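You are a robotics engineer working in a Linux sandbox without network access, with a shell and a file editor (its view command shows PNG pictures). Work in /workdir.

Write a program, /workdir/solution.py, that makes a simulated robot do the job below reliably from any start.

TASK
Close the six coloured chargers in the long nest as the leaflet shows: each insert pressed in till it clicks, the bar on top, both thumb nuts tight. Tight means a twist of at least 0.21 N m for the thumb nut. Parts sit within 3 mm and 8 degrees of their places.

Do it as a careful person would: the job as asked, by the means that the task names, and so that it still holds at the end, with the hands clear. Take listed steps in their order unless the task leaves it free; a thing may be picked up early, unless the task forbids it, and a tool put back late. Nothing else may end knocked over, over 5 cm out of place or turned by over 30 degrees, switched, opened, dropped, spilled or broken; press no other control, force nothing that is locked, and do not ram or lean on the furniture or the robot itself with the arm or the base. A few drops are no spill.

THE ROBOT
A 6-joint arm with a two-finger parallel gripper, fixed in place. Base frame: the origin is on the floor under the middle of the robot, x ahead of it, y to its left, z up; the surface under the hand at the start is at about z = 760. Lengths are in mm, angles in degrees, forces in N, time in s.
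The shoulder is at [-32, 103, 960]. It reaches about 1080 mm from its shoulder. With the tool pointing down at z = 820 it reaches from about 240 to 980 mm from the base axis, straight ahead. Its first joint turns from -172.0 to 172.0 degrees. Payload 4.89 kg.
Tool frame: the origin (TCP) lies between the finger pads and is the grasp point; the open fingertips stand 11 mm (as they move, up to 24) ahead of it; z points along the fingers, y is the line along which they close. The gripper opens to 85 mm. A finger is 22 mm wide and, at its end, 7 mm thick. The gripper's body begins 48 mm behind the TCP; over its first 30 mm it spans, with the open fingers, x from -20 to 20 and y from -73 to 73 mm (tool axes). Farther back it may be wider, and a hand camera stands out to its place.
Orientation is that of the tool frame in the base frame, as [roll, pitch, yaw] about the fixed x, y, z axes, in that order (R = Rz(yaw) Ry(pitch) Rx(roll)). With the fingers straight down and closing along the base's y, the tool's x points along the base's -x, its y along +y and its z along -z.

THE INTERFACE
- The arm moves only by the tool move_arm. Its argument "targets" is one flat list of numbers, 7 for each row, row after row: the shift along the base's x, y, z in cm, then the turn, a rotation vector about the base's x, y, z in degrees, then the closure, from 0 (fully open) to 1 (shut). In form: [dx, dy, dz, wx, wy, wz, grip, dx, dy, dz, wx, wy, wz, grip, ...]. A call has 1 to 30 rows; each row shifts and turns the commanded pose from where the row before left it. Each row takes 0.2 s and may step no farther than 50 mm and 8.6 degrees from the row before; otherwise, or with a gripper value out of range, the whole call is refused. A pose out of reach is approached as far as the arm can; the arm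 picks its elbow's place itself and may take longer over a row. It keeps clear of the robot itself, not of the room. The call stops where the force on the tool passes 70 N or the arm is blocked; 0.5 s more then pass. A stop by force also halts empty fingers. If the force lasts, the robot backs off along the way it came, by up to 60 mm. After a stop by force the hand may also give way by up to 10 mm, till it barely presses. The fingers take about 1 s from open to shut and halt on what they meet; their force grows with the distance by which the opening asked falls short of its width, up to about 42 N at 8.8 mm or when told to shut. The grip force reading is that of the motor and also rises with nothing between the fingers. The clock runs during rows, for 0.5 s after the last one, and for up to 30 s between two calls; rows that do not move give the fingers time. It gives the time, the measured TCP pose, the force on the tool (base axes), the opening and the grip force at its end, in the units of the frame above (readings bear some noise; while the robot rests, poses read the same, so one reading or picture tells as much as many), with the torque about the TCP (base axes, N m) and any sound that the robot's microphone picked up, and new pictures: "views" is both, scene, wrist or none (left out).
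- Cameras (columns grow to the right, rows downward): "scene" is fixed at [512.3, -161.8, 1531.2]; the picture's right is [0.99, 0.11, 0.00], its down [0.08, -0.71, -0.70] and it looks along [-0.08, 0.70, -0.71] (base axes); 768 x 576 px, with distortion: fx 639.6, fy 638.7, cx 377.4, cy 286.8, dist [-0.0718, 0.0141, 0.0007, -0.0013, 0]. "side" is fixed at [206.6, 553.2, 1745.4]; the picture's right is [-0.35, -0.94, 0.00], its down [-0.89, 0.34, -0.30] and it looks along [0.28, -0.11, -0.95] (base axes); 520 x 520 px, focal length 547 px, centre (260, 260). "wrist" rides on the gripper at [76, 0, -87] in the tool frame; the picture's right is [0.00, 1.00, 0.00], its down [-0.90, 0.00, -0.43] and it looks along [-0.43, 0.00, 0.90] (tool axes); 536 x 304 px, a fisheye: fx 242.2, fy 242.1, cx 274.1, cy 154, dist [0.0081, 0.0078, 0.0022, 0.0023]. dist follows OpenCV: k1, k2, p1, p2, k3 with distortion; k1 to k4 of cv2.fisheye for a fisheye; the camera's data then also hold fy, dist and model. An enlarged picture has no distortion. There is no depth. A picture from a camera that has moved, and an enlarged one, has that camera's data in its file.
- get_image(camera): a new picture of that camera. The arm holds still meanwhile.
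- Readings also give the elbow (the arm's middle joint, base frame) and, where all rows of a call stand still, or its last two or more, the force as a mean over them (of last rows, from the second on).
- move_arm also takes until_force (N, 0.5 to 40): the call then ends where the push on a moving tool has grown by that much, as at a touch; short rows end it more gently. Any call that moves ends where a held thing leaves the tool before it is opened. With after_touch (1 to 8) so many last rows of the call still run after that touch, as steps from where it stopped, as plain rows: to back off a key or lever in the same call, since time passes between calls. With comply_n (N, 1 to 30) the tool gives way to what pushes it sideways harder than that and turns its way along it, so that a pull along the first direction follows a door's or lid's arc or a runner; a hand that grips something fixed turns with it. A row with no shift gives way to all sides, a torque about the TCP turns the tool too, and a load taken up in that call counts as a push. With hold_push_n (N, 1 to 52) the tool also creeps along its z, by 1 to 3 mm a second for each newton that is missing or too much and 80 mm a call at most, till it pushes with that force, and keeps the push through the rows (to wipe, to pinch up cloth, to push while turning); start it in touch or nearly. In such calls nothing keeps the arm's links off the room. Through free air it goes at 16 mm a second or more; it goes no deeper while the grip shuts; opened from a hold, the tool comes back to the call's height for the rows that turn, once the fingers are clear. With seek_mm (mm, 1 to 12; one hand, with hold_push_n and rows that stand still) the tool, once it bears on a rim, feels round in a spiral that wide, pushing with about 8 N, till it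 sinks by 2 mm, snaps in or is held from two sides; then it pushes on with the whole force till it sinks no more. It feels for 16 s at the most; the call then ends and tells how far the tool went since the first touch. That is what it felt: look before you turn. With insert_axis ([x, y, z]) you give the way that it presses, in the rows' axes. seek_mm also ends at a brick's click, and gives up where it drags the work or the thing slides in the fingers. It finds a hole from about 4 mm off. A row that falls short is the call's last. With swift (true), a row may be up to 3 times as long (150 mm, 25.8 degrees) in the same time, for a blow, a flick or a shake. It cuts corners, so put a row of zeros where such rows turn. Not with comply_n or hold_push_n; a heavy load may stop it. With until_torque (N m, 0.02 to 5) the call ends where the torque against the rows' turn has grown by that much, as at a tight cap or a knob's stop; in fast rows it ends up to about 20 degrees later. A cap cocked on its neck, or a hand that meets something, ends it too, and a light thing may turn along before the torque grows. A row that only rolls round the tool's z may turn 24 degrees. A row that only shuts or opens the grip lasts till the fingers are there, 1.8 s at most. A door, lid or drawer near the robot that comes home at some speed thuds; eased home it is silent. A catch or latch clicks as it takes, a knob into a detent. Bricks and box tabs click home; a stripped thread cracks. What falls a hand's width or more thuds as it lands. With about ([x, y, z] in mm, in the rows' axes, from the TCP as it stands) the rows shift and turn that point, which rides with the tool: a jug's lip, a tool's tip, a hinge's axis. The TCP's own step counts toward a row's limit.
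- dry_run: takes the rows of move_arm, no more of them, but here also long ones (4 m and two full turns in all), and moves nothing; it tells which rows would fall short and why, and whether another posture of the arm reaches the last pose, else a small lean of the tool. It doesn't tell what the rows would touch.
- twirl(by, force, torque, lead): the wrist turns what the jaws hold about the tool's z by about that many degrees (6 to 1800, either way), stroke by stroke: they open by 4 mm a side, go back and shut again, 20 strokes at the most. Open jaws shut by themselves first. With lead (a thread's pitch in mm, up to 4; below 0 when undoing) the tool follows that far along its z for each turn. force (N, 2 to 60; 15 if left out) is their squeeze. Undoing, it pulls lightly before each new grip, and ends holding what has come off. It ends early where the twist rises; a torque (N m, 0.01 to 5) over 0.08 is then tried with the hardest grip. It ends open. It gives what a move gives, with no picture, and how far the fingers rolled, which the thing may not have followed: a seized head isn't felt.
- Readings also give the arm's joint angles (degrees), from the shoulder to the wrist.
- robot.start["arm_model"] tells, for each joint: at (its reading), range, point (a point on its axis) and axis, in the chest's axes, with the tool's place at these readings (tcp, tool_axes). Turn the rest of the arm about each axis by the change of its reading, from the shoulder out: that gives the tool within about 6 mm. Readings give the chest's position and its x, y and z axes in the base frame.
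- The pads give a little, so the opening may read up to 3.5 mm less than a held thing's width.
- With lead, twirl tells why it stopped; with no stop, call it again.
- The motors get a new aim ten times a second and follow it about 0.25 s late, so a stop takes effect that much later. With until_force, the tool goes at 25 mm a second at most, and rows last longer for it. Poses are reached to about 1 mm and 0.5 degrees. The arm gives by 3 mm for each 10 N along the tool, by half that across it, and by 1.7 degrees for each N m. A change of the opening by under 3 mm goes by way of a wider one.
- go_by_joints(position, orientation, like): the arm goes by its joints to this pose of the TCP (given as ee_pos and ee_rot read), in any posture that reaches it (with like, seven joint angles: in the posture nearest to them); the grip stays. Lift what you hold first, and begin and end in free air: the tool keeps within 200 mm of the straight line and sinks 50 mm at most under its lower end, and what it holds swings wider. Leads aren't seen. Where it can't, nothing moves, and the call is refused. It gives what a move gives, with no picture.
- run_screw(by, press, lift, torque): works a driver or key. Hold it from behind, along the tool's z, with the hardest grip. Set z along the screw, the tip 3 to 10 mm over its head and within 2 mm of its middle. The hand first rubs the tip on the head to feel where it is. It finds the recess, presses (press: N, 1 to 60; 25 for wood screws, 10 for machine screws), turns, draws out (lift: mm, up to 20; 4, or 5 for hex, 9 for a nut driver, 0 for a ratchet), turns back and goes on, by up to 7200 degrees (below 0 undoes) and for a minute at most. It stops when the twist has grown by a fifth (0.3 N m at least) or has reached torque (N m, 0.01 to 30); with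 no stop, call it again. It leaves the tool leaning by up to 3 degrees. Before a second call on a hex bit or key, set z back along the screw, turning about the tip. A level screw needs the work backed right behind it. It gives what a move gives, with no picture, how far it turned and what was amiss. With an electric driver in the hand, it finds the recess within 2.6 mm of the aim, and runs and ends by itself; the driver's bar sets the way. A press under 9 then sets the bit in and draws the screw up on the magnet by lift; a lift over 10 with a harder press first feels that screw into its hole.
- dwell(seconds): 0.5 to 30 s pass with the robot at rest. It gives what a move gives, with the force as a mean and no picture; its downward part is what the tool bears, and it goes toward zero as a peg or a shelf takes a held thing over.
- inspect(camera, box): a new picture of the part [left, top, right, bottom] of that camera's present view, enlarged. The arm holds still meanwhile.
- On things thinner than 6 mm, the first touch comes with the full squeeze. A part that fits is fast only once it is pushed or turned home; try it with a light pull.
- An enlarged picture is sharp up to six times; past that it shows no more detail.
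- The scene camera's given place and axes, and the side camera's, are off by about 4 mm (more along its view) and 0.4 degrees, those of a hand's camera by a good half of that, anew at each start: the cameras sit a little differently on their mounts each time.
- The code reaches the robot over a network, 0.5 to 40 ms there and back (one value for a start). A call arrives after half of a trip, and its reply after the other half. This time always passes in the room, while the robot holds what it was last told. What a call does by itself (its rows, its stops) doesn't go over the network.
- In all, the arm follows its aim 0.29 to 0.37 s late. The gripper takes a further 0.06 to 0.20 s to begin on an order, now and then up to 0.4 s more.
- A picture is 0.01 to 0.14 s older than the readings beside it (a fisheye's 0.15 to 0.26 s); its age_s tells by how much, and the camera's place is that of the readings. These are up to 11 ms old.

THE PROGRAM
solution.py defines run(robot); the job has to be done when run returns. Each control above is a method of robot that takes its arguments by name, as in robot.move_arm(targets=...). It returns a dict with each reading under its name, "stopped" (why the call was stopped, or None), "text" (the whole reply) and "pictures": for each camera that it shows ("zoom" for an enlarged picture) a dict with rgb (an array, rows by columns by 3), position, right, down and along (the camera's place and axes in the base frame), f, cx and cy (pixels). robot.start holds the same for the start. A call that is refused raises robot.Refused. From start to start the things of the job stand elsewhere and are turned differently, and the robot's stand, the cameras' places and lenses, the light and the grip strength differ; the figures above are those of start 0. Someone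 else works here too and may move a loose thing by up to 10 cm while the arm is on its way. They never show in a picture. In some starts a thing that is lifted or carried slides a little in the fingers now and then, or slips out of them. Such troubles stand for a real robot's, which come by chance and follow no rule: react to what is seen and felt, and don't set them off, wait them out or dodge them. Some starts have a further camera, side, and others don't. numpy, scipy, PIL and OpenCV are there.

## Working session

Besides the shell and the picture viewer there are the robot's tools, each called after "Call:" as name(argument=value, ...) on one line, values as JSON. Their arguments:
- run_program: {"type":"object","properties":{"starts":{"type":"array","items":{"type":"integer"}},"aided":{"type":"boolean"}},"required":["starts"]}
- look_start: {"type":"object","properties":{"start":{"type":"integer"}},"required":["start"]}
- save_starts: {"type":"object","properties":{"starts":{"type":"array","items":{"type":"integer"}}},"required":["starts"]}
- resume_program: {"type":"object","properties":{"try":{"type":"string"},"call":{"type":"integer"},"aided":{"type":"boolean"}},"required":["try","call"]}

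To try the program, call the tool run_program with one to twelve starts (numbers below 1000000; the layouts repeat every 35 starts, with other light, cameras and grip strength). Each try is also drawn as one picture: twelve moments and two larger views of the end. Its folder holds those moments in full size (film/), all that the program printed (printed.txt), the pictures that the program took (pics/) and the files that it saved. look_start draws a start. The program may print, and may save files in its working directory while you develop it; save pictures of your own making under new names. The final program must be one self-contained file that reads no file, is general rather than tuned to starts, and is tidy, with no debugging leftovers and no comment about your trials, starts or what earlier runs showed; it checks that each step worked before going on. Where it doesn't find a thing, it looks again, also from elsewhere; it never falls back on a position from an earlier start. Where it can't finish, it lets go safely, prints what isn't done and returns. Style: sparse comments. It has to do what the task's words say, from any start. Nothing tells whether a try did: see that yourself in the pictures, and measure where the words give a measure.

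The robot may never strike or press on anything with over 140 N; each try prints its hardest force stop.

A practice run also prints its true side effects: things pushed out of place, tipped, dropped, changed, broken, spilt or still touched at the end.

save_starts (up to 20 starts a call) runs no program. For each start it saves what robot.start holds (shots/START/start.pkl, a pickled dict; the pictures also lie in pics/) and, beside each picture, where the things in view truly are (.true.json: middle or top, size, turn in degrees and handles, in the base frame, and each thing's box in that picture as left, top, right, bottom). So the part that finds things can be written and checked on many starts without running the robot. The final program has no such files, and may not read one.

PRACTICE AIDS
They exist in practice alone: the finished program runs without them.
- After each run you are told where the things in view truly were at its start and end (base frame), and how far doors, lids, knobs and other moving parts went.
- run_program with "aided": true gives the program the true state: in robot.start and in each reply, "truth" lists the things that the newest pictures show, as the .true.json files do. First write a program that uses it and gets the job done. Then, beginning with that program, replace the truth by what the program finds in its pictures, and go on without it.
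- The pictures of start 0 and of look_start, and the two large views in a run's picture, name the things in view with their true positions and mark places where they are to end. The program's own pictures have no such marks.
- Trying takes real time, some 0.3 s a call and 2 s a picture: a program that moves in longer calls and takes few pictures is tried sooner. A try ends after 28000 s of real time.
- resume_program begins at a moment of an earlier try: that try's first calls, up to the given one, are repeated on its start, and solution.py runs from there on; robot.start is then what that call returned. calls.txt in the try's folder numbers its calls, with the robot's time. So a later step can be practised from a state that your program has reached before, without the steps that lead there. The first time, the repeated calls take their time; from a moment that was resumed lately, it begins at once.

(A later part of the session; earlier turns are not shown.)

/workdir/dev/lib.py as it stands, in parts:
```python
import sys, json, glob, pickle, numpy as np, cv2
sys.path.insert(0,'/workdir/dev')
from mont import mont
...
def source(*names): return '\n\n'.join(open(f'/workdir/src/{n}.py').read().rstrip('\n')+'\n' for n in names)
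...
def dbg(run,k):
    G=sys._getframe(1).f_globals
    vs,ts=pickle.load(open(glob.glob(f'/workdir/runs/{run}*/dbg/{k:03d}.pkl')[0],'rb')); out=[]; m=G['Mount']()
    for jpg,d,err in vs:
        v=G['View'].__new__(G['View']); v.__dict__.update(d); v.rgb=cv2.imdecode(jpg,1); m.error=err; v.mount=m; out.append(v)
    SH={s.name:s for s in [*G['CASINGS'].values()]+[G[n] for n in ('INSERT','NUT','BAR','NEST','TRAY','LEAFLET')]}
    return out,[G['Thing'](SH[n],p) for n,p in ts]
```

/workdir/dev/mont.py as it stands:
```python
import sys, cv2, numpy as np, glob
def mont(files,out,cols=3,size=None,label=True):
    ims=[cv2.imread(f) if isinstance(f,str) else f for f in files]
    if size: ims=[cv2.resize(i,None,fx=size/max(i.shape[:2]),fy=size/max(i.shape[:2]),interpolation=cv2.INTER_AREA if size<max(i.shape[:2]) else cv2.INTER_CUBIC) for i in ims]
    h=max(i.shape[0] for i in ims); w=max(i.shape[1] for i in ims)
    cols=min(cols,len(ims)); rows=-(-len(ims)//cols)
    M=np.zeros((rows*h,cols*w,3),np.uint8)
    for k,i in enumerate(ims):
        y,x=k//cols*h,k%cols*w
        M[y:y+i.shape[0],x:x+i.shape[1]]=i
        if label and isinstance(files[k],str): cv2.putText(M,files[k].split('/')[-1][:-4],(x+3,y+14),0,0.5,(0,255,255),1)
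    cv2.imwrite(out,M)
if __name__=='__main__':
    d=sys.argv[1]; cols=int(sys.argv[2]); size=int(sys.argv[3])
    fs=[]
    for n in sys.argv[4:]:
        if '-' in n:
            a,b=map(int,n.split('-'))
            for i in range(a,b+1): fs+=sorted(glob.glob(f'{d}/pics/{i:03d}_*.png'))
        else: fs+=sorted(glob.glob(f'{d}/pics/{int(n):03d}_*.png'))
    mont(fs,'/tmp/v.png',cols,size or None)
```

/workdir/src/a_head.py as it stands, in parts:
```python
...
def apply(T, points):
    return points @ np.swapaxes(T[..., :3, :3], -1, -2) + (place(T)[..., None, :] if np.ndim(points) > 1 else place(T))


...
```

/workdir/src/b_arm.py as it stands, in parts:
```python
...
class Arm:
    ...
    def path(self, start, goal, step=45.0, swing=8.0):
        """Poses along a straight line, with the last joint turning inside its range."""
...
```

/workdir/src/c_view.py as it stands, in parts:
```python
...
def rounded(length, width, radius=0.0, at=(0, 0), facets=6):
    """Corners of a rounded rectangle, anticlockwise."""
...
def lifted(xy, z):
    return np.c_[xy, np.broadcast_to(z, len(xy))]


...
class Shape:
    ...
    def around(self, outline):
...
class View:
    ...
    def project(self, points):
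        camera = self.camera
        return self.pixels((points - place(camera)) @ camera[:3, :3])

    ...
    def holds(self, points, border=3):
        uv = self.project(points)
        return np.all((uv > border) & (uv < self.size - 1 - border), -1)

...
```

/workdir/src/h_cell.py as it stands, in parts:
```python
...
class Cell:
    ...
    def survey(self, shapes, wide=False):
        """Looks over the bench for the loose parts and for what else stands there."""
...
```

Call:
run_program(starts=[0,1,3,5], aided=true)

```text
start 0: the program ran to its end; ended at 1239 s after 563 calls; force stops 0; side effects: none; picture: runs/020_start0/film.png
truly, at the start (base frame, mm): closing nest middle [338.0, 483.0, 806.0], turned -26.0 degrees; blue casing middle [703.0, 316.0, 788.0], turned 126.0 degrees; red casing middle [439.0, 712.0, 788.0], turned -119.0 degrees; yellow casing middle [515.0, 516.0, 793.0], turned 45.0 degrees; yellow casing middle [612.0, 419.0, 793.0], turned 45.0 degrees; blue casing middle [482.0, 549.0, 793.0], turned 45.0 degrees; red casing middle [547.0, 484.0, 793.0], turned 45.0 degrees; clamp bar middle [624.0, 593.0, 792.0], turned -45.0 degrees; power insert middle [669.0, 649.0, 767.0], turned 144.0 degrees; power insert middle [529.0, 595.0, 789.0], turned 45.0 degrees; power insert middle [561.0, 563.0, 789.0], turned 45.0 degrees; power insert middle [595.0, 343.0, 767.0], turned 38.0 degrees; power insert middle [626.0, 498.0, 789.0], turned 45.0 degrees; power insert middle [659.0, 465.0, 789.0], turned 45.0 degrees; thumb nut middle [414.0, 590.0, 796.0], turned 100.0 degrees; thumb nut middle [665.0, 413.0, 793.0], turned -45.0 degrees
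truly, at the end (base frame, mm): closing nest middle [338.0, 483.0, 806.0], turned -26.0 degrees; blue casing middle [389.0, 458.0, 796.0], turned 64.0 degrees; red casing middle [424.0, 442.0, 796.0], turned -115.0 degrees; yellow casing middle [355.0, 475.0, 796.0], turned 64.0 degrees; yellow casing middle [321.0, 491.0, 796.0], turned 65.0 degrees; blue casing middle [253.0, 524.0, 796.0], turned 65.0 degrees; red casing middle [287.0, 508.0, 796.0], turned 64.0 degrees; clamp bar middle [338.0, 482.0, 835.0], turned 154.0 degrees; power insert middle [253.0, 524.0, 808.0], turned 65.0 degrees; power insert middle [389.0, 458.0, 808.0], turned 64.0 degrees; power insert middle [424.0, 442.0, 808.0], turned 64.0 degrees; power insert middle [287.0, 508.0, 808.0], turned 64.0 degrees; power insert middle [355.0, 475.0, 808.0], turned 65.0 degrees; power insert middle [321.0, 491.0, 808.0], turned 64.0 degrees; thumb nut middle [478.0, 476.0, 774.0], turned -77.0 degrees; thumb nut middle [210.0, 544.0, 849.0], turned 94.0 degrees
Looking again: the thumb nut 2 is not tight
Looking again: the thumb nut 2 is not tight
Looking again: no thumb nut was found that can be taken
Looking again: no thumb nut was found that can be taken
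Looking again: no thumb nut was found that can be taken
Looking again: no thumb nut was found that can be taken
Looking again: no thumb nut was found that can be taken
Looking again: no thumb nut was found that can be taken
Not done: thumb nut 2

start 1: the program ran to its end; ended at 1517 s after 640 calls; force stops 0; side effects: none; picture: runs/020_start1/film.png
truly, at the start (base frame, mm): closing nest middle [492.0, 376.0, 806.0], turned 138.0 degrees; blue casing middle [451.0, 700.0, 788.0], turned 59.0 degrees; red casing middle [696.0, 292.0, 788.0], turned 103.0 degrees; yellow casing middle [515.0, 516.0, 793.0], turned 45.0 degrees; yellow casing middle [612.0, 419.0, 793.0], turned 45.0 degrees; blue casing middle [482.0, 549.0, 793.0], turned 45.0 degrees; red casing middle [547.0, 484.0, 793.0], turned 45.0 degrees; clamp bar middle [660.0, 582.0, 794.0], turned 137.0 degrees; power insert middle [496.0, 628.0, 789.0], turned 45.0 degrees; power insert middle [479.0, 462.0, 767.0], turned -42.0 degrees; power insert middle [561.0, 563.0, 789.0], turned 45.0 degrees; power insert middle [594.0, 530.0, 789.0], turned 45.0 degrees; power insert middle [626.0, 498.0, 789.0], turned 45.0 degrees; power insert middle [659.0, 465.0, 789.0], turned 45.0 degrees; thumb nut middle [444.0, 634.0, 793.0], turned -45.0 degrees; thumb nut middle [665.0, 413.0, 793.0], turned -45.0 degrees
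truly, at the end (base frame, mm): closing nest middle [492.0, 376.0, 806.0], turned 138.0 degrees; blue casing middle [449.0, 413.0, 796.0], turned -132.0 degrees; red casing middle [534.0, 339.0, 796.0], turned -131.0 degrees; yellow casing middle [477.0, 389.0, 796.0], turned -131.0 degrees; yellow casing middle [507.0, 365.0, 796.0], turned -131.0 degrees; blue casing middle [563.0, 314.0, 796.0], turned -132.0 degrees; red casing middle [421.0, 441.0, 796.0], turned 49.0 degrees; clamp bar middle [660.0, 582.0, 794.0], turned 137.0 degrees; power insert middle [477.0, 389.0, 808.0], turned -130.0 degrees; power insert middle [434.0, 422.0, 821.0], turned -135.0 degrees; power insert middle [534.0, 339.0, 808.0], turned -131.0 degrees; power insert middle [563.0, 314.0, 808.0], turned -131.0 degrees; power insert middle [507.0, 365.0, 808.0], turned -130.0 degrees; power insert middle [449.0, 413.0, 808.0], turned -132.0 degrees; thumb nut middle [444.0, 634.0, 793.0], turned -45.0 degrees; thumb nut middle [665.0, 413.0, 793.0], turned -45.0 degrees
Looking again: no blue casing was found that can be taken
Looking again: no blue casing was found that can be taken
Looking again: the insert 6 does not click in
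Looking again: the insert is not where it was seen
Looking again: the insert is not where it was seen
Looking again: no insert was found that can be taken
Looking again: the insert is no longer there
Looking again: the insert is not where it was seen
Looking again: the insert is not where it was seen
Looking again: no insert was found that can be taken
Not done: insert 6, bar, thumb nut 1, thumb nut 2

start 3: the program ran to its end; ended at 1565 s after 725 calls; force stops 0; side effects: none; picture: runs/020_start3/film.png
truly, at the start (base frame, mm): closing nest middle [426.0, 535.0, 806.0], turned 136.0 degrees; blue casing middle [544.0, 786.0, 788.0], turned 35.0 degrees; red casing middle [520.0, 652.0, 793.0], turned 45.0 degrees; yellow casing middle [532.0, 560.0, 788.0], turned -57.0 degrees; yellow casing middle [688.0, 361.0, 788.0], turned -111.0 degrees; blue casing middle [595.0, 513.0, 788.0], turned 136.0 degrees; red casing middle [618.0, 554.0, 793.0], turned 45.0 degrees; clamp bar middle [695.0, 664.0, 792.0], turned -45.0 degrees; power insert middle [567.0, 699.0, 789.0], turned 45.0 degrees; power insert middle [600.0, 666.0, 789.0], turned 45.0 degrees; power insert middle [630.0, 437.0, 767.0], turned 152.0 degrees; power insert middle [665.0, 601.0, 789.0], turned 45.0 degrees; power insert middle [662.0, 787.0, 779.0], turned 120.0 degrees; power insert middle [796.0, 651.0, 779.0], turned 116.0 degrees; thumb nut middle [515.0, 704.0, 793.0], turned -45.0 degrees; thumb nut middle [735.0, 484.0, 793.0], turned -45.0 degrees
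truly, at the end (base frame, mm): closing nest middle [426.0, 535.0, 806.0], turned 136.0 degrees; blue casing middle [386.0, 575.0, 796.0], turned 46.0 degrees; red casing middle [468.0, 496.0, 796.0], turned 46.0 degrees; yellow casing middle [440.0, 522.0, 796.0], turned 46.0 degrees; yellow casing middle [413.0, 549.0, 796.0], turned 46.0 degrees; blue casing middle [495.0, 470.0, 796.0], turned -135.0 degrees; red casing middle [358.0, 602.0, 796.0], turned 46.0 degrees; clamp bar middle [427.0, 536.0, 835.0], turned -44.0 degrees; power insert middle [440.0, 522.0, 808.0], turned -135.0 degrees; power insert middle [358.0, 602.0, 808.0], turned -135.0 degrees; power insert middle [386.0, 575.0, 808.0], turned -136.0 degrees; power insert middle [495.0, 470.0, 808.0], turned -134.0 degrees; power insert middle [468.0, 496.0, 808.0], turned -135.0 degrees; power insert middle [413.0, 549.0, 808.0], turned -134.0 degrees; thumb nut middle [549.0, 554.0, 774.0], turned 94.0 degrees; thumb nut middle [528.0, 436.0, 849.0], turned -97.0 degrees
Looking again: the insert 6 does not go in
Looking again: stopped in row 10: the held thing left the tool; the commanded pose is now the measured one
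Looking again: stopped in row 10: the held thing left the tool; the commanded pose is now the measured one
Looking again: the thumb nut 1 is not tight
Looking again: no thumb nut was found that can be taken
Looking again: no thumb nut was found that can be taken
Looking again: no thumb nut was found that can be taken
Looking again: no thumb nut was found that can be taken
Looking again: no thumb nut was found that can be taken
Looking again: no thumb nut was found that can be taken
Looking again: no thumb nut was found that can be taken
Looking again: no thumb nut was found that can be taken
Not done: thumb nut 2

start 5: the program ran to its end; ended at 1524 s after 708 calls; force stops 0; side effects: none; picture: runs/020_start5/film.png
truly, at the start (base frame, mm): closing nest middle [489.0, 420.0, 806.0], turned -47.0 degrees; blue casing middle [607.0, 478.0, 793.0], turned 46.0 degrees; red casing middle [671.0, 702.0, 788.0], turned -42.0 degrees; yellow casing middle [541.0, 542.0, 793.0], turned 46.0 degrees; yellow casing middle [640.0, 446.0, 793.0], turned 46.0 degrees; blue casing middle [508.0, 574.0, 793.0], turned 46.0 degrees; red casing middle [574.0, 510.0, 793.0], turned 46.0 degrees; clamp bar middle [649.0, 621.0, 792.0], turned -44.0 degrees; power insert middle [521.0, 654.0, 789.0], turned 46.0 degrees; power insert middle [706.0, 642.0, 767.0], turned 135.0 degrees; power insert middle [587.0, 590.0, 789.0], turned 46.0 degrees; power insert middle [620.0, 558.0, 789.0], turned 46.0 degrees; power insert middle [781.0, 585.0, 779.0], turned 77.0 degrees; power insert middle [672.0, 366.0, 767.0], turned 112.0 degrees; thumb nut middle [468.0, 659.0, 793.0], turned -44.0 degrees; thumb nut middle [440.0, 616.0, 796.0], turned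 -17.0 degrees
truly, at the end (base frame, mm): closing nest middle [489.0, 421.0, 806.0], turned -47.0 degrees; blue casing middle [527.0, 379.0, 796.0], turned 43.0 degrees; red casing middle [555.0, 352.0, 796.0], turned -137.0 degrees; yellow casing middle [475.0, 434.0, 796.0], turned 43.0 degrees; yellow casing middle [502.0, 407.0, 796.0], turned 42.0 degrees; blue casing middle [424.0, 490.0, 796.0], turned 43.0 degrees; red casing middle [449.0, 461.0, 796.0], turned 41.0 degrees; clamp bar middle [488.0, 421.0, 835.0], turned 133.0 degrees; power insert middle [449.0, 461.0, 808.0], turned 42.0 degrees; power insert middle [555.0, 352.0, 808.0], turned 43.0 degrees; power insert middle [424.0, 490.0, 808.0], turned 43.0 degrees; power insert middle [475.0, 434.0, 808.0], turned 43.0 degrees; power insert middle [502.0, 407.0, 808.0], turned 43.0 degrees; power insert middle [527.0, 379.0, 808.0], turned 42.0 degrees; thumb nut middle [353.0, 403.0, 768.0], turned -116.0 degrees; thumb nut middle [398.0, 508.0, 854.0], turned -152.0 degrees
Looking again: no yellow casing was found that can be taken
Looking again: no yellow casing was found that can be taken
Looking again: the insert is no longer there
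Looking again: the thumb nut 1 is not tight
Looking again: the fingers met the thumb nut 1
Looking again: the thumb nut is not where it was seen
Looking again: the thumb nut is not where it was seen
Looking again: the thumb nut is not where it was seen
Looking again: the thumb nut is not where it was seen
Looking again: the thumb nut is not where it was seen
Looking again: the thumb nut is not where it was seen
Not done: thumb nut 1, thumb nut 2
```

```bash
cd /workdir && cat > dev/ev.sh <<'E'
#!/bin/bash
# ev.sh run_start from to [arm]
f=$(ls -d /workdir/runs/${1%_*}_start${1#*_})/log.txt
awk -v a=${2:-0} -v b=${3:-1e9} -v arm=${4:-0} '{ if (match($0,/t=[0-9.]+/)) t=substr($0,RSTART+2,RLENGTH-2)+0; if (t>=a && t<=b && (arm || $0 !~ /^      \./) && $0 ~ /t=/) print }' $f | sed -e 's/stopped in row [0-9]*: the force on the tool changed.*/TOUCH/' -e 's/array//g' -e 's/  */ /g' -e 's/ cpu=[0-9]*//' -e 's/power insert/ins/' | awk -v w=${W:-190} '{ if ($0 ~ / confirm /) print substr($0,1,30); else print substr($0,1,w) }'
E
chmod +x dev/ev.sh; cat > dev/show.py <<'E'
import sys; sys.path.insert(0,'/workdir/dev')
from lib import *
ims=[]; size=int(sys.argv[1]); cols=int(sys.argv[2])
for a in sys.argv[3:]:
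    r,ks=a.split(':'); r=r.replace('_','_start')
    for k in ks.split(','):
        im=cv2.imread(glob.glob(f'/workdir/runs/{r}/dbg/{int(k):03d}_*.jpg')[0])
        for y in range(0,im.shape[0],536):
            for x in range(0,im.shape[1],536):
                t=cv2.resize(im[y:y+536,x:x+536],(size,size),interpolation=cv2.INTER_AREA)
                if t.max()>10: cv2.putText(t,a.split(':')[0]+':'+k,(3,14),0,.5,(0,255,255),1); ims.append(t)
mont(ims,'/tmp/m.jpg',cols)
E
n=$(grep -n 'study bar' runs/020_start0/log.txt | head -1 | sed 's/.*t=\([0-9]*\) cpu.*/\1/'); dev/ev.sh 020_0 $n 900; grep -A14 ' twirl ' runs/020_start0/log.txt | grep -v '^ ' | grep -E 'twirl|turn|stop|roll|width' | cut -c1-250 | head -30
```

```text
t=596 [056] study bar 0.94 [624.51 592.77 790.21] 0.37 | truth clamp bar [ 0.51 -0.23 -1.79] yaw -45.0 tilt 0
t=596 direct bar 0 3.86 0.37 0.0 38.0
t=605 [057] last look 0.94 [ 0.12 -0.06 0.47] | truth clamp bar [ 0.62 -0.27 -1.32] yaw -45.0 tilt 0
t=609 gripped [-0.29 0.85 -0.59] 25.9
t=618 [058] hold 0.7 1 [ 0.01 -0.07 0.67] [0.02 0.16 0.16] | truth clamp bar [-0.25 0.24 -1.99] yaw 154.0 tilt 0
t=622 lowered (0, 0) 3 17.69 [-0.21 0.56]
t=624 lowered (0, 0) 8 -2.41 [-0.41 -0.14]
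t=629 [059] confirm 0.86 [('ye
t=636 [060] study thumb nut 0.68 [665.13 412.74 792.98] 1.57 | truth thumb nut [ 0.13 -0.26 -0.02] yaw -45.0 tilt 0
t=636 direct thumb nut 1 0 0.47 1.57 0.0 41.7
t=645 [061] last look 0.7 [ 0.03 -0.1 0.06] | truth thumb nut [ 0.17 -0.34 0.04] yaw -45.0 tilt 0
t=649 gripped [-0.07 -0.26 0.43] 29.8
t=659 [062] hold 0.22 11 [-1.93 -0.05 3.03] [ 0.54 -0.73 0.05] | truth thumb nut [-0.93 1.84 -2.7 ] yaw 170.0 tilt 2
t=663 lowered (0, 0) 3 2.71 [-0.55 0.04]
t=740 twirl 61.37 time: 740.4
t=807 twirl 58.77 time: 806.8
t=845 twirl 57.87 time: 844.8
t=849 [063] confirm 0.85 [('ye
t=857 [064] study thumb nut 0.48 [413.62 590.24 795.41] 3.7 | truth thumb nut [-0.38 0.24 -0.59] yaw 100.0 tilt 0
t=857 direct thumb nut 2 0 1.11 3.7 0.0 41.7
t=861 [065] last look 0.43 [ 0.01 -0. 0.07] | truth thumb nut [-0.36 0.32 -0.53] yaw 100.0 tilt 0
t=866 gripped [-0.56 0.34 -0.07] 29.2
t=869 [066] hold 0.58 11 [-3.22 0.05 4.25] [ 0.08 -9.84 -0.08] | truth thumb nut [ 1.96 4.12 -4.2 ] yaw 75.0 tilt 3
t=874 lowered (0, 0) 3 0.48 [-0.02 -0.65]
t=884 twirl 62.17 time: 883.6
t=885 TROUBLE the thumb nut 2 is not tight
t=740 cpu=78  twirl 61.37 time: 740.4
width: 42.2
fingers rolled: 1050.0
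t=807 cpu=78  twirl 58.77 time: 806.8
width: 42.2
fingers rolled: 900.0
t=845 cpu=78  twirl 57.87 time: 844.8
width: 42.2
fingers rolled: 297.0
stopped: the twist at the wrist rose to the torque asked for
t=884 cpu=80  twirl 62.17 time: 883.6
width: 0.0
fingers rolled: 0.0
stopped: the jaws are shut, and hold nothing
t=952 cpu=87  twirl 63.17 time: 951.7
width: 0.0
fingers rolled: 0.0
stopped: the jaws are shut, and hold nothing
```

```bash
cd /workdir && for s in 3 5; do dev/ev.sh 020_$s | grep -E 'nut|twirl|lowered|hold|TROUBLE' | grep -v survey | awk '/study thumb/{p=1} p' | head -24; echo; done; dev/ev.sh 020_0 869 886 1; python3 dev/show.py 384 5 020_0:60,61,62,64,65,66
```

```text
t=990 [087] study thumb nut 0.64 [513.54 703.43 792.61] 0.43 | truth thumb nut [-0.46 -0.57 -0.39] yaw -47.0 tilt 0
t=990 direct thumb nut 1 0 0.13 0.43 0.0 41.7
t=994 [088] last look 0.66 [ 0.04 0.03 -0.09] | truth thumb nut [-0.43 -0.51 -0.47] yaw -47.0 tilt 0
t=1003 [089] hold 0.56 11 [-1.96 0.13 3.07] [ 0.06 -1.6 -0.11] | truth thumb nut [ 0.26 -1.92 -3.24] yaw -52.0 tilt 1
t=1007 lowered (0, 0) 3 1.77 [-0. -0.03]
t=1020 twirl 64.14 time: 1019.6
t=1021 TROUBLE the thumb nut 1 is not tight
t=1058 [091] study thumb nut 0.62 [735.14 483.45 792.39] 1.68 | truth thumb nut [ 0.14 -0.55 -0.61] yaw -45.0 tilt 0
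t=1058 direct thumb nut 1 0 0.5 1.68 0.0 41.7
t=1061 [092] last look 0.76 [ 0.16 0.11 -0.28] | truth thumb nut [ 0.3 -0.43 -0.89] yaw -45.0 tilt 0
t=1070 [093] hold 0.55 11 [-2.37 0.04 2.43] [-0.24 -2.31 -0.05] | truth thumb nut [ 0.8 -2.48 -3.9 ] yaw -53.0 tilt 2
t=1075 lowered (0, 0) 3 1.84 [ 0.52 -1.05]
t=1152 twirl 62.04 time: 1151.6
t=1217 twirl 60.84 time: 1217.3
t=1254 twirl 60.64 time: 1253.6
t=1258 TROUBLE no thumb nut was found that can be taken
t=1280 TROUBLE no thumb nut was found that can be taken
t=1323 TROUBLE no thumb nut was found that can be taken
t=1370 TROUBLE no thumb nut was found that can be taken
t=1417 TROUBLE no thumb nut was found that can be taken
t=1463 TROUBLE no thumb nut was found that can be taken
t=1509 TROUBLE no thumb nut was found that can be taken
t=1555 TROUBLE no thumb nut was found that can be taken

t=1036 [083] study thumb nut 0.71 [467.65 658.72 791.81] 0.24 | truth thumb nut [-0.35 0.72 -1.19] yaw -44.0 tilt 0
t=1036 direct thumb nut 1 0 0.07 0.24 0.0 41.7
t=1046 [084] last look 0.57 [-0.23 -0.09 0.18] | truth thumb nut [-0.6 0.62 -1.01] yaw -44.0 tilt 0
t=1059 [085] hold 0.46 11 [-2.71 -0.35 3. ] [ 0.16 -1.19 0.31] | truth thumb nut [ 0.05 2.93 -3.99] yaw 147.0 tilt 0
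t=1063 lowered (0, 0) 3 1.05 [0.32 0.66]
t=1094 twirl 68.48 time: 1093.5
t=1095 TROUBLE the thumb nut 1 is not tight
t=1128 [087] study thumb nut 0.52 [439.55 616.5 794.9 ] 0.07 | truth thumb nut [ 0.55 0.5 -1.1 ] yaw -17.0 tilt 0
t=1128 direct thumb nut 1 0 0.02 0.07 0.0 41.7
t=1138 [088] last look 0.36 [-0.08 -0.02 0.01] | truth thumb nut [ 0.47 0.47 -1.09] yaw -17.0 tilt 0
t=1151 [089] hold 0.43 11 [-2.12 -0.16 3.16] [-0.06 -1.16 0.17] | truth thumb nut [ 0.07 1.97 -3.95] yaw 170.0 tilt 0
t=1155 lowered (0, 0) 3 1.11 [0.47 0.22]
t=1163 TROUBLE the fingers met the thumb nut 1
t=1224 [091] study thumb nut 0.19 [352.52 403.03 767.04] 2.39 | truth thumb nut [-0.48 0.03 -0.96] yaw -116.0 tilt 0
t=1224 TROUBLE the thumb nut is not where it was seen
t=1284 [093] study thumb nut 0.26 [352.64 403.01 766.55] 2.12 | truth thumb nut [-0.36 0.01 -1.45] yaw -116.0 tilt 0
t=1284 TROUBLE the thumb nut is not where it was seen
t=1343 [095] study thumb nut 0.28 [352.43 403.14 766.86] 2.37 | truth thumb nut [-0.57 0.14 -1.14] yaw -116.0 tilt 0
t=1343 TROUBLE the thumb nut is not where it was seen
t=1403 [097] study thumb nut 0.34 [352.5 403.11 766.92] 1.47 | truth thumb nut [-0.5 0.11 -1.08] yaw -116.0 tilt 0
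t=1403 TROUBLE the thumb nut is not where it was seen
t=1462 [099] study thumb nut 0.31 [352.46 402.87 767.07] 2.27 | truth thumb nut [-0.54 -0.13 -0.93] yaw -116.0 tilt 0
t=1462 TROUBLE the thumb nut is not where it was seen
t=1522 [101] study thumb nut 0.3 [352.47 403.04 766.98] 2.28 | truth thumb nut [-0.53 0.04 -1.02] yaw -116.0 tilt 0

 . t=869.3 [466.6, 421.0, 895.7] [179.8, -0.5, -115.8] err [ 0.39 -0.03 1.65] F [-0.3, -0.3, -0.4] w 29.2 
t=869 [066] hold 0.58 11 [-3.22 0.05 4.25] [ 0.08 -9.84 -0.08] | truth thumb nut [ 1.96 4.12 -4.2 ] yaw 75.0 tilt 3
 . t=870.7 [466.2, 421.6, 899.6] [179.8, -10.3, -115.8] err [-0.31 0.07 1.05] F [0.9, 0.4, -1.1] w 29.2 
 . t=872.4 [466.1, 421.3, 889.8] [179.8, -10.3, -115.8] err [-0.41 -0.23 0.25] F [-0.2, 0.3, -0.5] w 29.2 
 . t=874.0 [466.5, 420.9, 882.0] [179.8, -10.3, -115.8] err [-0.03 -0.68 3.51] F [1.1, 0.6, 0.9] w 29.2 TOUCH
t=874 lowered (0, 0) 3 0.48 [-0.02 -0.65]
 . t=875.1 [466.5, 420.9, 882.0] [179.8, -10.3, -115.8] err [ 0.01 -0.63 0.09] F [-0.1, 0.7, 0.1] w 36.5 
 . t=876.2 [467.5, 421.1, 921.0] [179.8, -10.2, -115.8] err [ 0.91 -0.43 -0.91] F [0.8, -0.2, -0.8] w 36.5 
 . t=877.8 [467.6, 420.7, 898.7] [179.8, -0.2, -115.8] err [1.61 0.17 1.09] F [1.0, 0.2, 0.1] w 44.4 
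 . t=879.1 [466.3, 420.6, 890.3] [179.9, -0.1, -115.8] err [0.31 0.07 0.69] F [0.0, 0.4, -0.7] w 44.4 
 . t=880.8 [466.4, 420.1, 877.3] [179.9, -0.1, -115.8] err [ 0.45 -0.44 -0.29] F [0.1, 0.5, -0.2] w 44.4 
 . t=883.6 [466.4, 420.1, 877.3] [179.9, -0.1, -115.8] err [ 0.39 -0.37 -0.13] F [-0.2, 0.4, -0.7] w 0.0 the jaws are shut, and hold nothing 
t=884 twirl 62.17 time: 883.6
 . t=884.6 [466.1, 421.1, 917.8] [179.8, -0.1, -115.8] err [-0.3 1. 0.5] F [-0.7, 0.0, 0.6] w 44.5 
t=885 TROUBLE the thumb nut 2 is not tight
 . t=885.7 [466.5, 421.2, 947.5] [179.8, -0.2, -115.8] err [0.1 1.1 0.2] F [-0.2, -0.3, -0.2] w 44.5 
```

View /tmp/m.jpg

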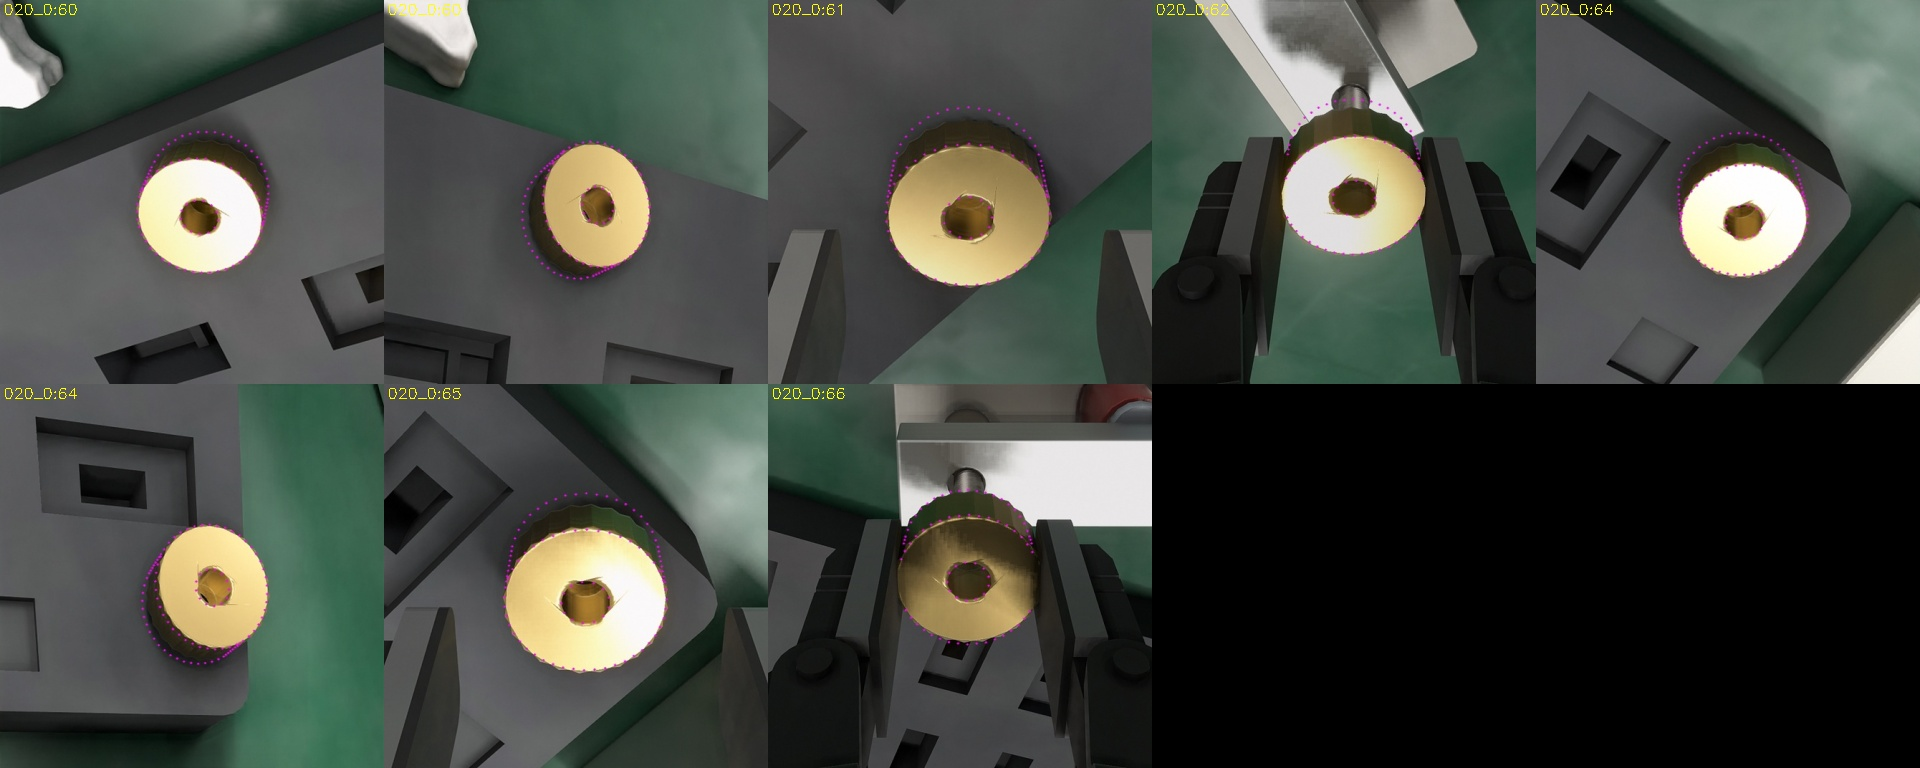

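```bash
cd /workdir && dev/ev.sh 020_0 885 1000 | cut -c1-150; cat > /tmp/c5.py <<'E'
import sys,time; sys.path.insert(0,'dev')
from lib import *
def note(*a,**k): pass
exec(source('a_head','b_arm','c_view','d_fit','e_find'))
ims=[]
for r,k in (('020_start0',60),('020_start5',91),('020_start3',91)):
    vs,(t,)=dbg(r,k)
    for v in vs:
        img=cv2.resize(v.rgb[...,::-1],None,fx=2,fy=2,interpolation=cv2.INTER_CUBIC)
        for z,c in ((-9,(255,0,255)),(-11,(0,255,0)),(-13,(0,0,255))):
            p=v.project(apply(t.pose,lifted(t.shape.around(rounded(29.7,29.7,14.85))[0],z)))
            for u in p: cv2.circle(img,tuple(np.rint(((u+.5)*2-.5)*8).astype(int)),8,c,-1,cv2.LINE_AA,3)
        ims.append(img[280:790,280:790])
for s,at in ((0,(478,476,774)),(3,(549,554,774))):
    f=sorted(glob.glob(f'runs/020_start{s}/dbg/*survey.jpg'))[-1]; vs,_=dbg(f'020_start{s}',int(f.split('/')[-1][:3]))
    for v in [v for v in vs if v.holds(np.array(at,float),40)][:3]:
        u=v.project(np.array(at,float)).astype(int); ims.append(cv2.resize(v.rgb[u[1]-40:u[1]+40,u[0]-40:u[0]+40,::-1],(510,510),interpolation=cv2.INTER_CUBIC))
mont(ims,'/tmp/m.jpg',4,480)
E
python3 /tmp/c5.py
```

```text
t=885 TROUBLE the thumb nut 2 is not tight
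t=906 [067] survey [('thumb nut', 0.84, ([ 23., -219., -20.]))]
t=916 [068] study thumb nut 0.61 [439.67 374.55 767.46] 1.83 | truth thumb nut [-0.33 -0.45 -0.54] yaw 91.0 tilt 0
t=916 direct thumb nut 2 0 2.48 3.26 0.0 41.7
t=926 [069] last look 0.82 [ 0.14 -0.13 0.16] | truth thumb nut [-0.21 -0.58 -0.38] yaw 91.0 tilt 0
t=930 gripped [-0.66 0.96 0.67] 27.6
t=935 [070] hold 0.61 11 [-2.91 0.03 2.77] [-0.04 -1.07 -0.04] | truth thumb nut [ 1.66 -2.16 -3.38] yaw 146.0 tilt 2
t=939 lowered (0, 0) 3 1.86 [0.53 0.58]
t=952 twirl 63.17 time: 951.7
t=953 TROUBLE the thumb nut 2 is not tight
t=993 [071] survey []
t=993 TROUBLE no thumb nut was found that can be taken
```

View /tmp/m.jpg

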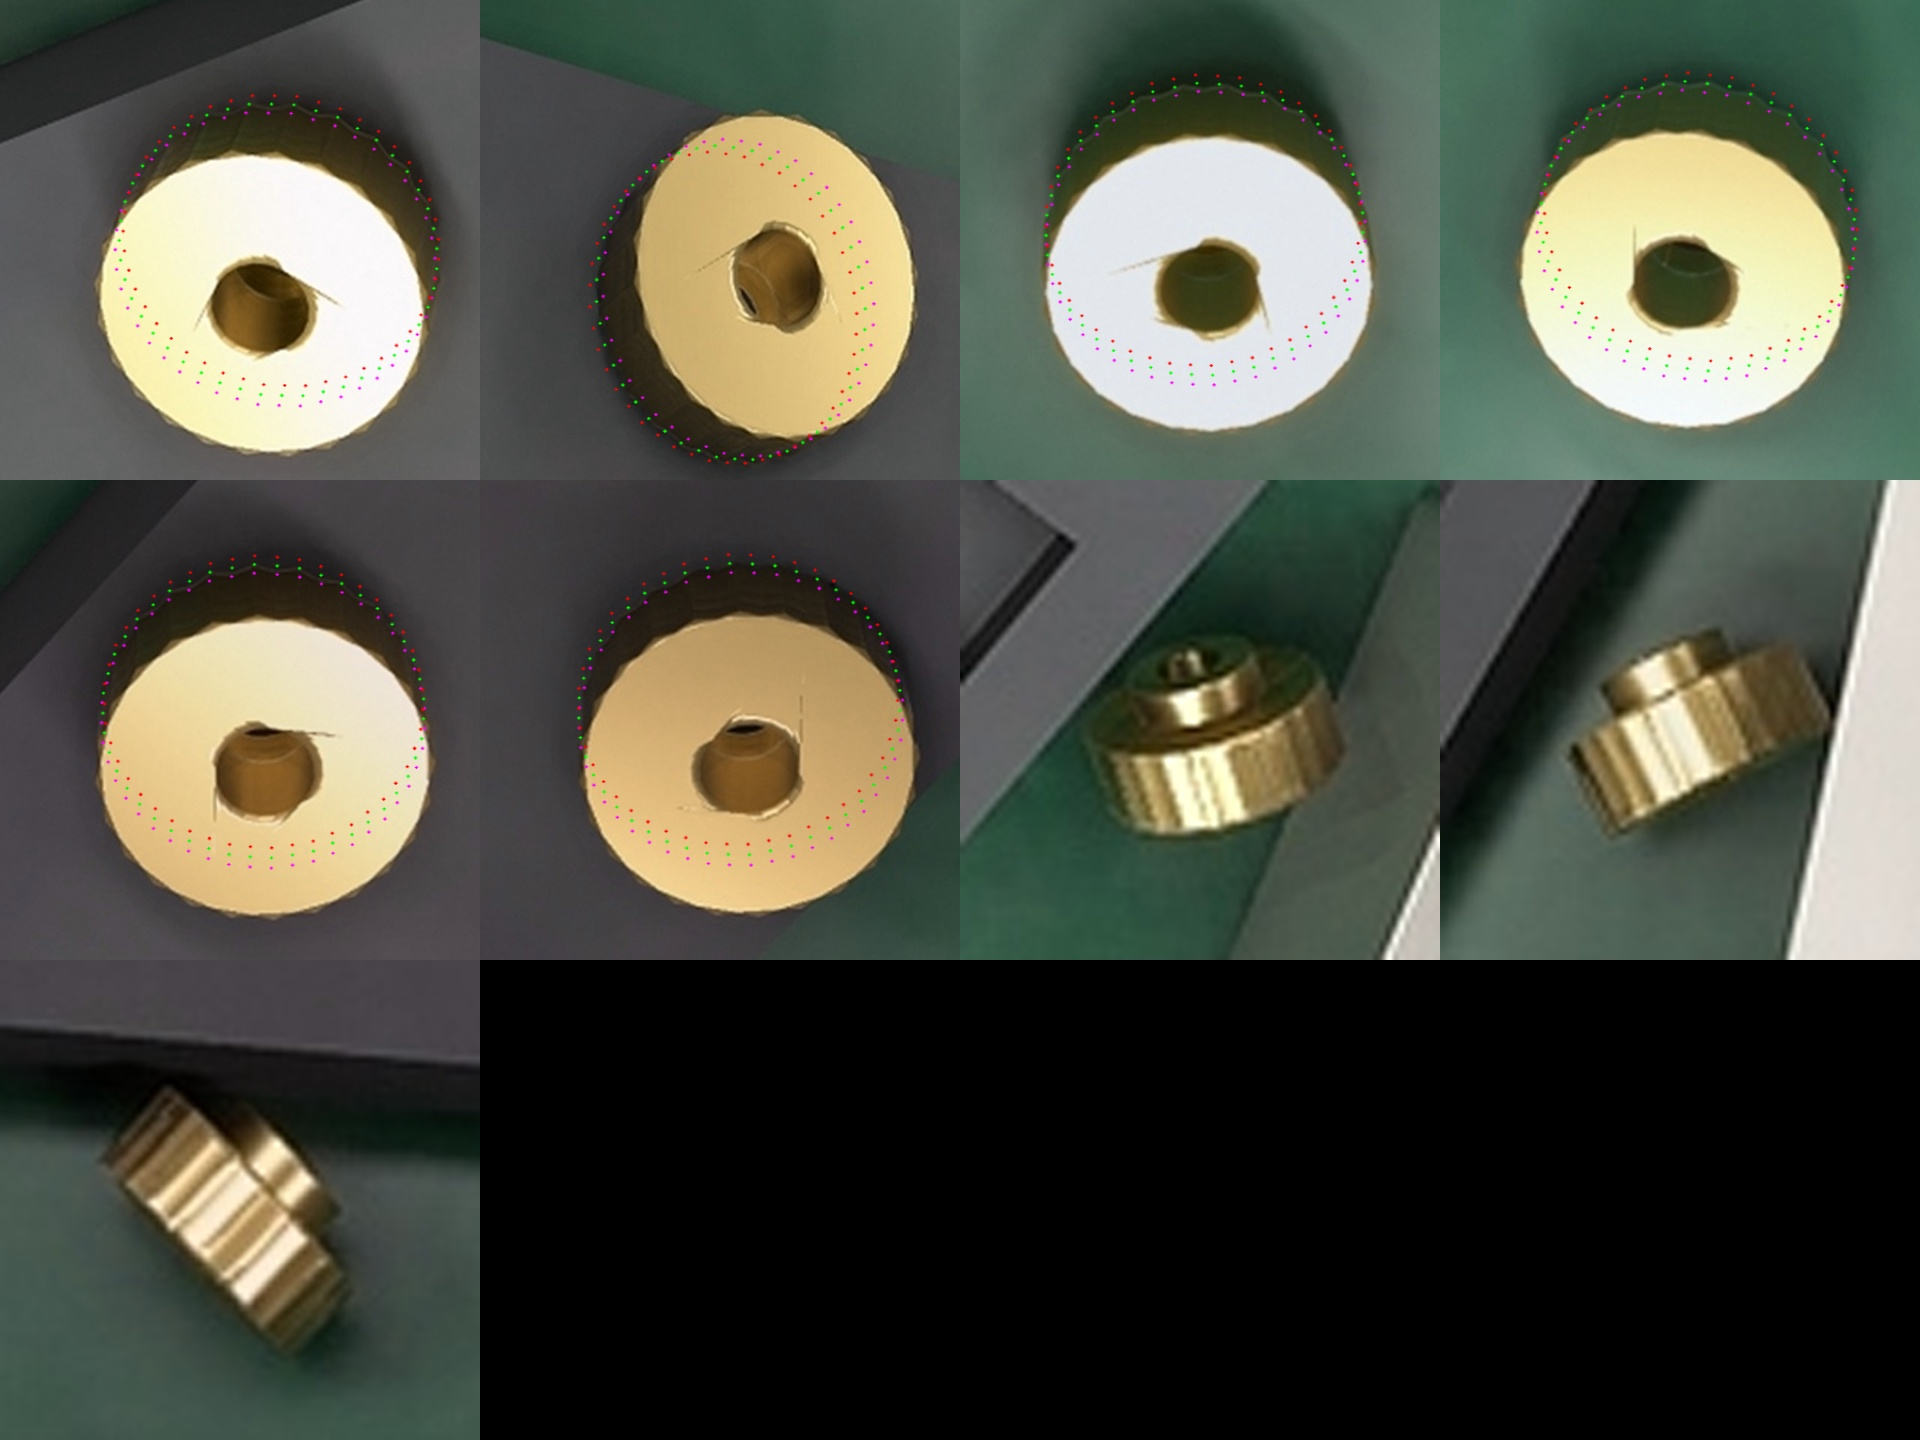

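```bash
cd /workdir && dev/ev.sh 020_3 | grep -n -E 'TROUBLE' | head -4; W=170 dev/ev.sh 020_3 | awk '/study insert/{p=1} p' | grep -v -E 'confirm|last look|pressed 15.*snap' | head -64
```

```text
86:t=431 TROUBLE the insert 6 does not go in
144:t=835 TROUBLE stopped in row 10: the held thing left the tool; the commanded pose is now the measured one
150:t=889 TROUBLE stopped in row 10: the held thing left the tool; the commanded pose is now the measured one
167:t=1021 TROUBLE the thumb nut 1 is not tight
t=300 [028] study insert 0.85 [664.39 601.24 787.93] 0.41 | truth ins [-0.61 0.24 -1.07] yaw 45.0 tilt 0
t=300 direct insert 1 1 15.12 0.41 0.0 49.0
t=309 gripped [ 0.21 1.06 -0.94] 37.1
t=316 [030] hold 0.68 3 [-1.22 0.13 1.47] [-0.85 0.53 0.03] | truth ins [ 0.65 -0.88 -2.9 ] yaw -134.0 tilt 1
t=323 lowered (0, 0) 3 4.11 [-0.36 -0.95]
t=344 [032] study insert 0.8 [599.4 666.14 788.04] 0.52 | truth ins [-0.6 0.14 -0.96] yaw 45.0 tilt 0
t=344 direct insert 6 1 15.16 0.52 0.0 49.0
t=354 gripped [ 0.3 -0.22 0.07] 37.0
t=361 [034] hold 0.43 11 [-1.27 -0.09 0.85] [-0. -0.49 0.12] | truth ins [ 1.1 -0.65 -2.18] yaw -147.0 tilt 1
t=366 lowered (0, 0) 3 31.43 [-0.82 -0.52]
t=367 lowered (0, 0) 8 29.13 [ 0.28 -0.02]
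t=369 [035] hold 0.25 11 [-1.88 -0.25 3.81] [ 1.75 1.48 -0.36] | truth ins [ 4.08 -3.19 -7.67] yaw -153.0 tilt 6
t=374 lowered (0, 0) 3 29.52 [0.68 0.08]
t=375 lowered (0, 0) 8 29.22 [0.28 0.48]
t=376 [036] hold 0.26 11 [ 0.59 -0.35 0.02] [ 2.58 0.53 -0.62] | truth ins [ 1.96 -2.05 -4.19] yaw -155.0 tilt 6
t=381 lowered (1.5, 0) 3 29.32 [-0.37 0.06]
t=382 lowered (1.5, 0) 8 28.52 [0.13 0.26]
t=384 [037] hold 0.24 11 [ 1.52 -0.3 0.73] [ 2.32 0.81 -0.47] | truth ins [ 1.93 -2.34 -5.5 ] yaw -156.0 tilt 9
t=389 lowered (-1.5, 0) 3 29.12 [-0.46 0.21]
t=390 lowered (-1.5, 0) 8 27.82 [0.74 0.61]
t=392 [038] hold 0.26 11 [-1.11 -0.26 2.61] [ 1.98 20.13 -0.66] | truth ins [ 0.74 -0.65 -6.67] yaw -157.0 tilt 13
t=396 lowered (0, 1.5) 3 28.32 [-0.09 -0.97]
t=398 lowered (0, 1.5) 8 27.52 [-0.39 -0.97]
t=399 [039] hold 0.24 11 [ 1.76 -0.35 1.5 ] [ 1.57 16.91 -0.96] | truth ins [-0.2 0. -5.88] yaw -157.0 tilt 16
t=404 lowered (0, -1.5) 3 32.82 [-0.54 1.04]
t=405 [040] hold 0.26 11 [ 1.39 -0.41 1.57] [ 1.98 14.05 -0.71] | truth ins [ 0.88 -0.8 -6.4 ] yaw -157.0 tilt 16
t=410 lowered (2, 2) 3 28.02 [-0.06 -0.09]
t=411 lowered (2, 2) 8 27.22 [ 0.34 -0.09]
t=413 [041] hold 0.27 11 [-0.52 -0.28 3.35] [ 1.59 18.73 -0.63] | truth ins [ 2.09 -1.34 -8.16] yaw -158.0 tilt 18
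t=417 lowered (-2, -2) 3 32.92 [-0.37 0.16]
t=419 [042] hold 0.25 11 [ 1.55 -0.31 0.8 ] [ 1.75 15.74 -0.83] | truth ins [ 0.55 -1.45 -5.8 ] yaw -158.0 tilt 18
t=423 lowered (2, -2) 3 32.82 [-0.19 0.23]
t=425 [043] hold 0.25 11 [ 1.21 -0.3 0.95] [ 1.69 15.38 -0.68] | truth ins [ 0.85 -1.69 -5.77] yaw -158.0 tilt 18
t=429 lowered (-2, 2) 3 32.02 [0.26 0.34]
t=431 TROUBLE the insert 6 does not go in
t=460 [044] survey [('thumb nut', 0.81, ([-156., -33., 5.])), ('thumb nut', 0.78, ([156., -33., 5.])), ('insert', 0.74, ([ 81., 129., -10.])), ('insert', 0.69, ([-110., 1
t=487 [045] study insert 0.65 [796.57 651.01 778.25] 8.18 | truth ins [ 0.57 0.01 -0.75] yaw 116.0 tilt 8
t=494 [046] study insert 0.73 [662.01 786.49 777.58] 7.79 | truth ins [ 0.01 -0.51 -1.42] yaw 120.0 tilt 8
t=494 direct insert 2 1 32.7 29.0 0.0 49.0
t=504 gripped [-0.65 -0.99 -0.1 ] 37.2
t=511 [048] hold 0.76 1 [ 0.68 0.34 -0.75] [0.01 1.78 0.31] | truth ins [-0.1 -0.74 -0.84] yaw -135.0 tilt 1
t=517 lowered (0, 0) 3 7.05 [ 0.44 -0.48]
t=540 [050] study insert 0.69 [796.46 650.77 777.57] 8.11 | truth ins [ 0.46 -0.23 -1.43] yaw 116.0 tilt 8
t=546 [051] study insert 0.85 [566.87 698.25 788.27] 0.45 | truth ins [-0.13 0.25 -0.73] yaw 45.0 tilt 0
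t=546 direct insert 3 1 15.13 0.45 0.0 49.0
t=560 gripped [-0.61 0.11 -0.75] 37.2
t=568 [053] hold 0.76 1 [-0.43 -0. 0.68] [ 0.27 -0.47 -0.11] | truth ins [-0.21 0.32 -1.39] yaw -135.0 tilt 0
t=574 lowered (0, 0) 3 3.71 [-0.19 0.18]
t=597 [055] study insert 0.68 [796.51 650.39 777.41] 8.2 | truth ins [ 0.51 -0.61 -1.59] yaw 116.0 tilt 8
t=605 [056] study insert 0.5 [584.01 311.24 765.93] 85.61 | truth ins [ 0.01 0.24 -1.07] yaw -147.0 tilt 87
t=605 direct insert 6 1 46.68 35.61 0.0 49.0
t=619 gripped [ 0.04 -0.94 0.23] 37.4
t=625 [058] hold 0.46 11 [ 1. -0.03 0.65] [-0.95 0.98 1.19] | truth ins [ 0.66 -0.89 -0.94] yaw -135.0 tilt 3
t=631 lowered (0, 0) 3 10.39 [-0.31 -0.67]
t=655 [060] study insert 0.7 [796.36 650.61 776.73] 8.1 | truth ins [ 0.36 -0.39 -2.27] yaw 116.0 tilt 8
t=663 [061] study insert 0.62 [629.08 437.21 765.84] 85.89 | truth ins [-0.92 0.21 -1.16] yaw 152.0 tilt 87
t=663 direct insert 5 1 63.77 45.89 0.0 49.0
t=675 gripped [ 0.31 0.31 -0.22] 37.1
t=682 [063] hold 0.6 11 [0.6 0.01 1.3 ] [0.13 0.96 0.45] | truth ins [ 0.82 -0.87 -0.97] yaw -135.0 tilt 1
t=688 lowered (0, 0) 3 5.53 [0.38 0.46]
t=712 [065] study insert 0.7 [796.44 650.46 777.08] 8.47 | truth ins [ 0.44 -0.54 -1.92] yaw 116.0 tilt 8
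t=719 [066] study insert 0.05 [456.59 556.16 811.43] 37.51 | truth closing nest [30.59 21.16 5.43] yaw 136.0 tilt 0
t=725 [067] study insert 0.1 [479.86 501.39 812.1 ] 34.88 | truth ins [11.86 5.39 4.1 ] yaw -135.0 tilt 0
t=731 [068] study insert 0.08 [453.03 526.83 812.23] 35.12 | truth ins [13.03 4.83 4.23] yaw -135.0 tilt 0
```

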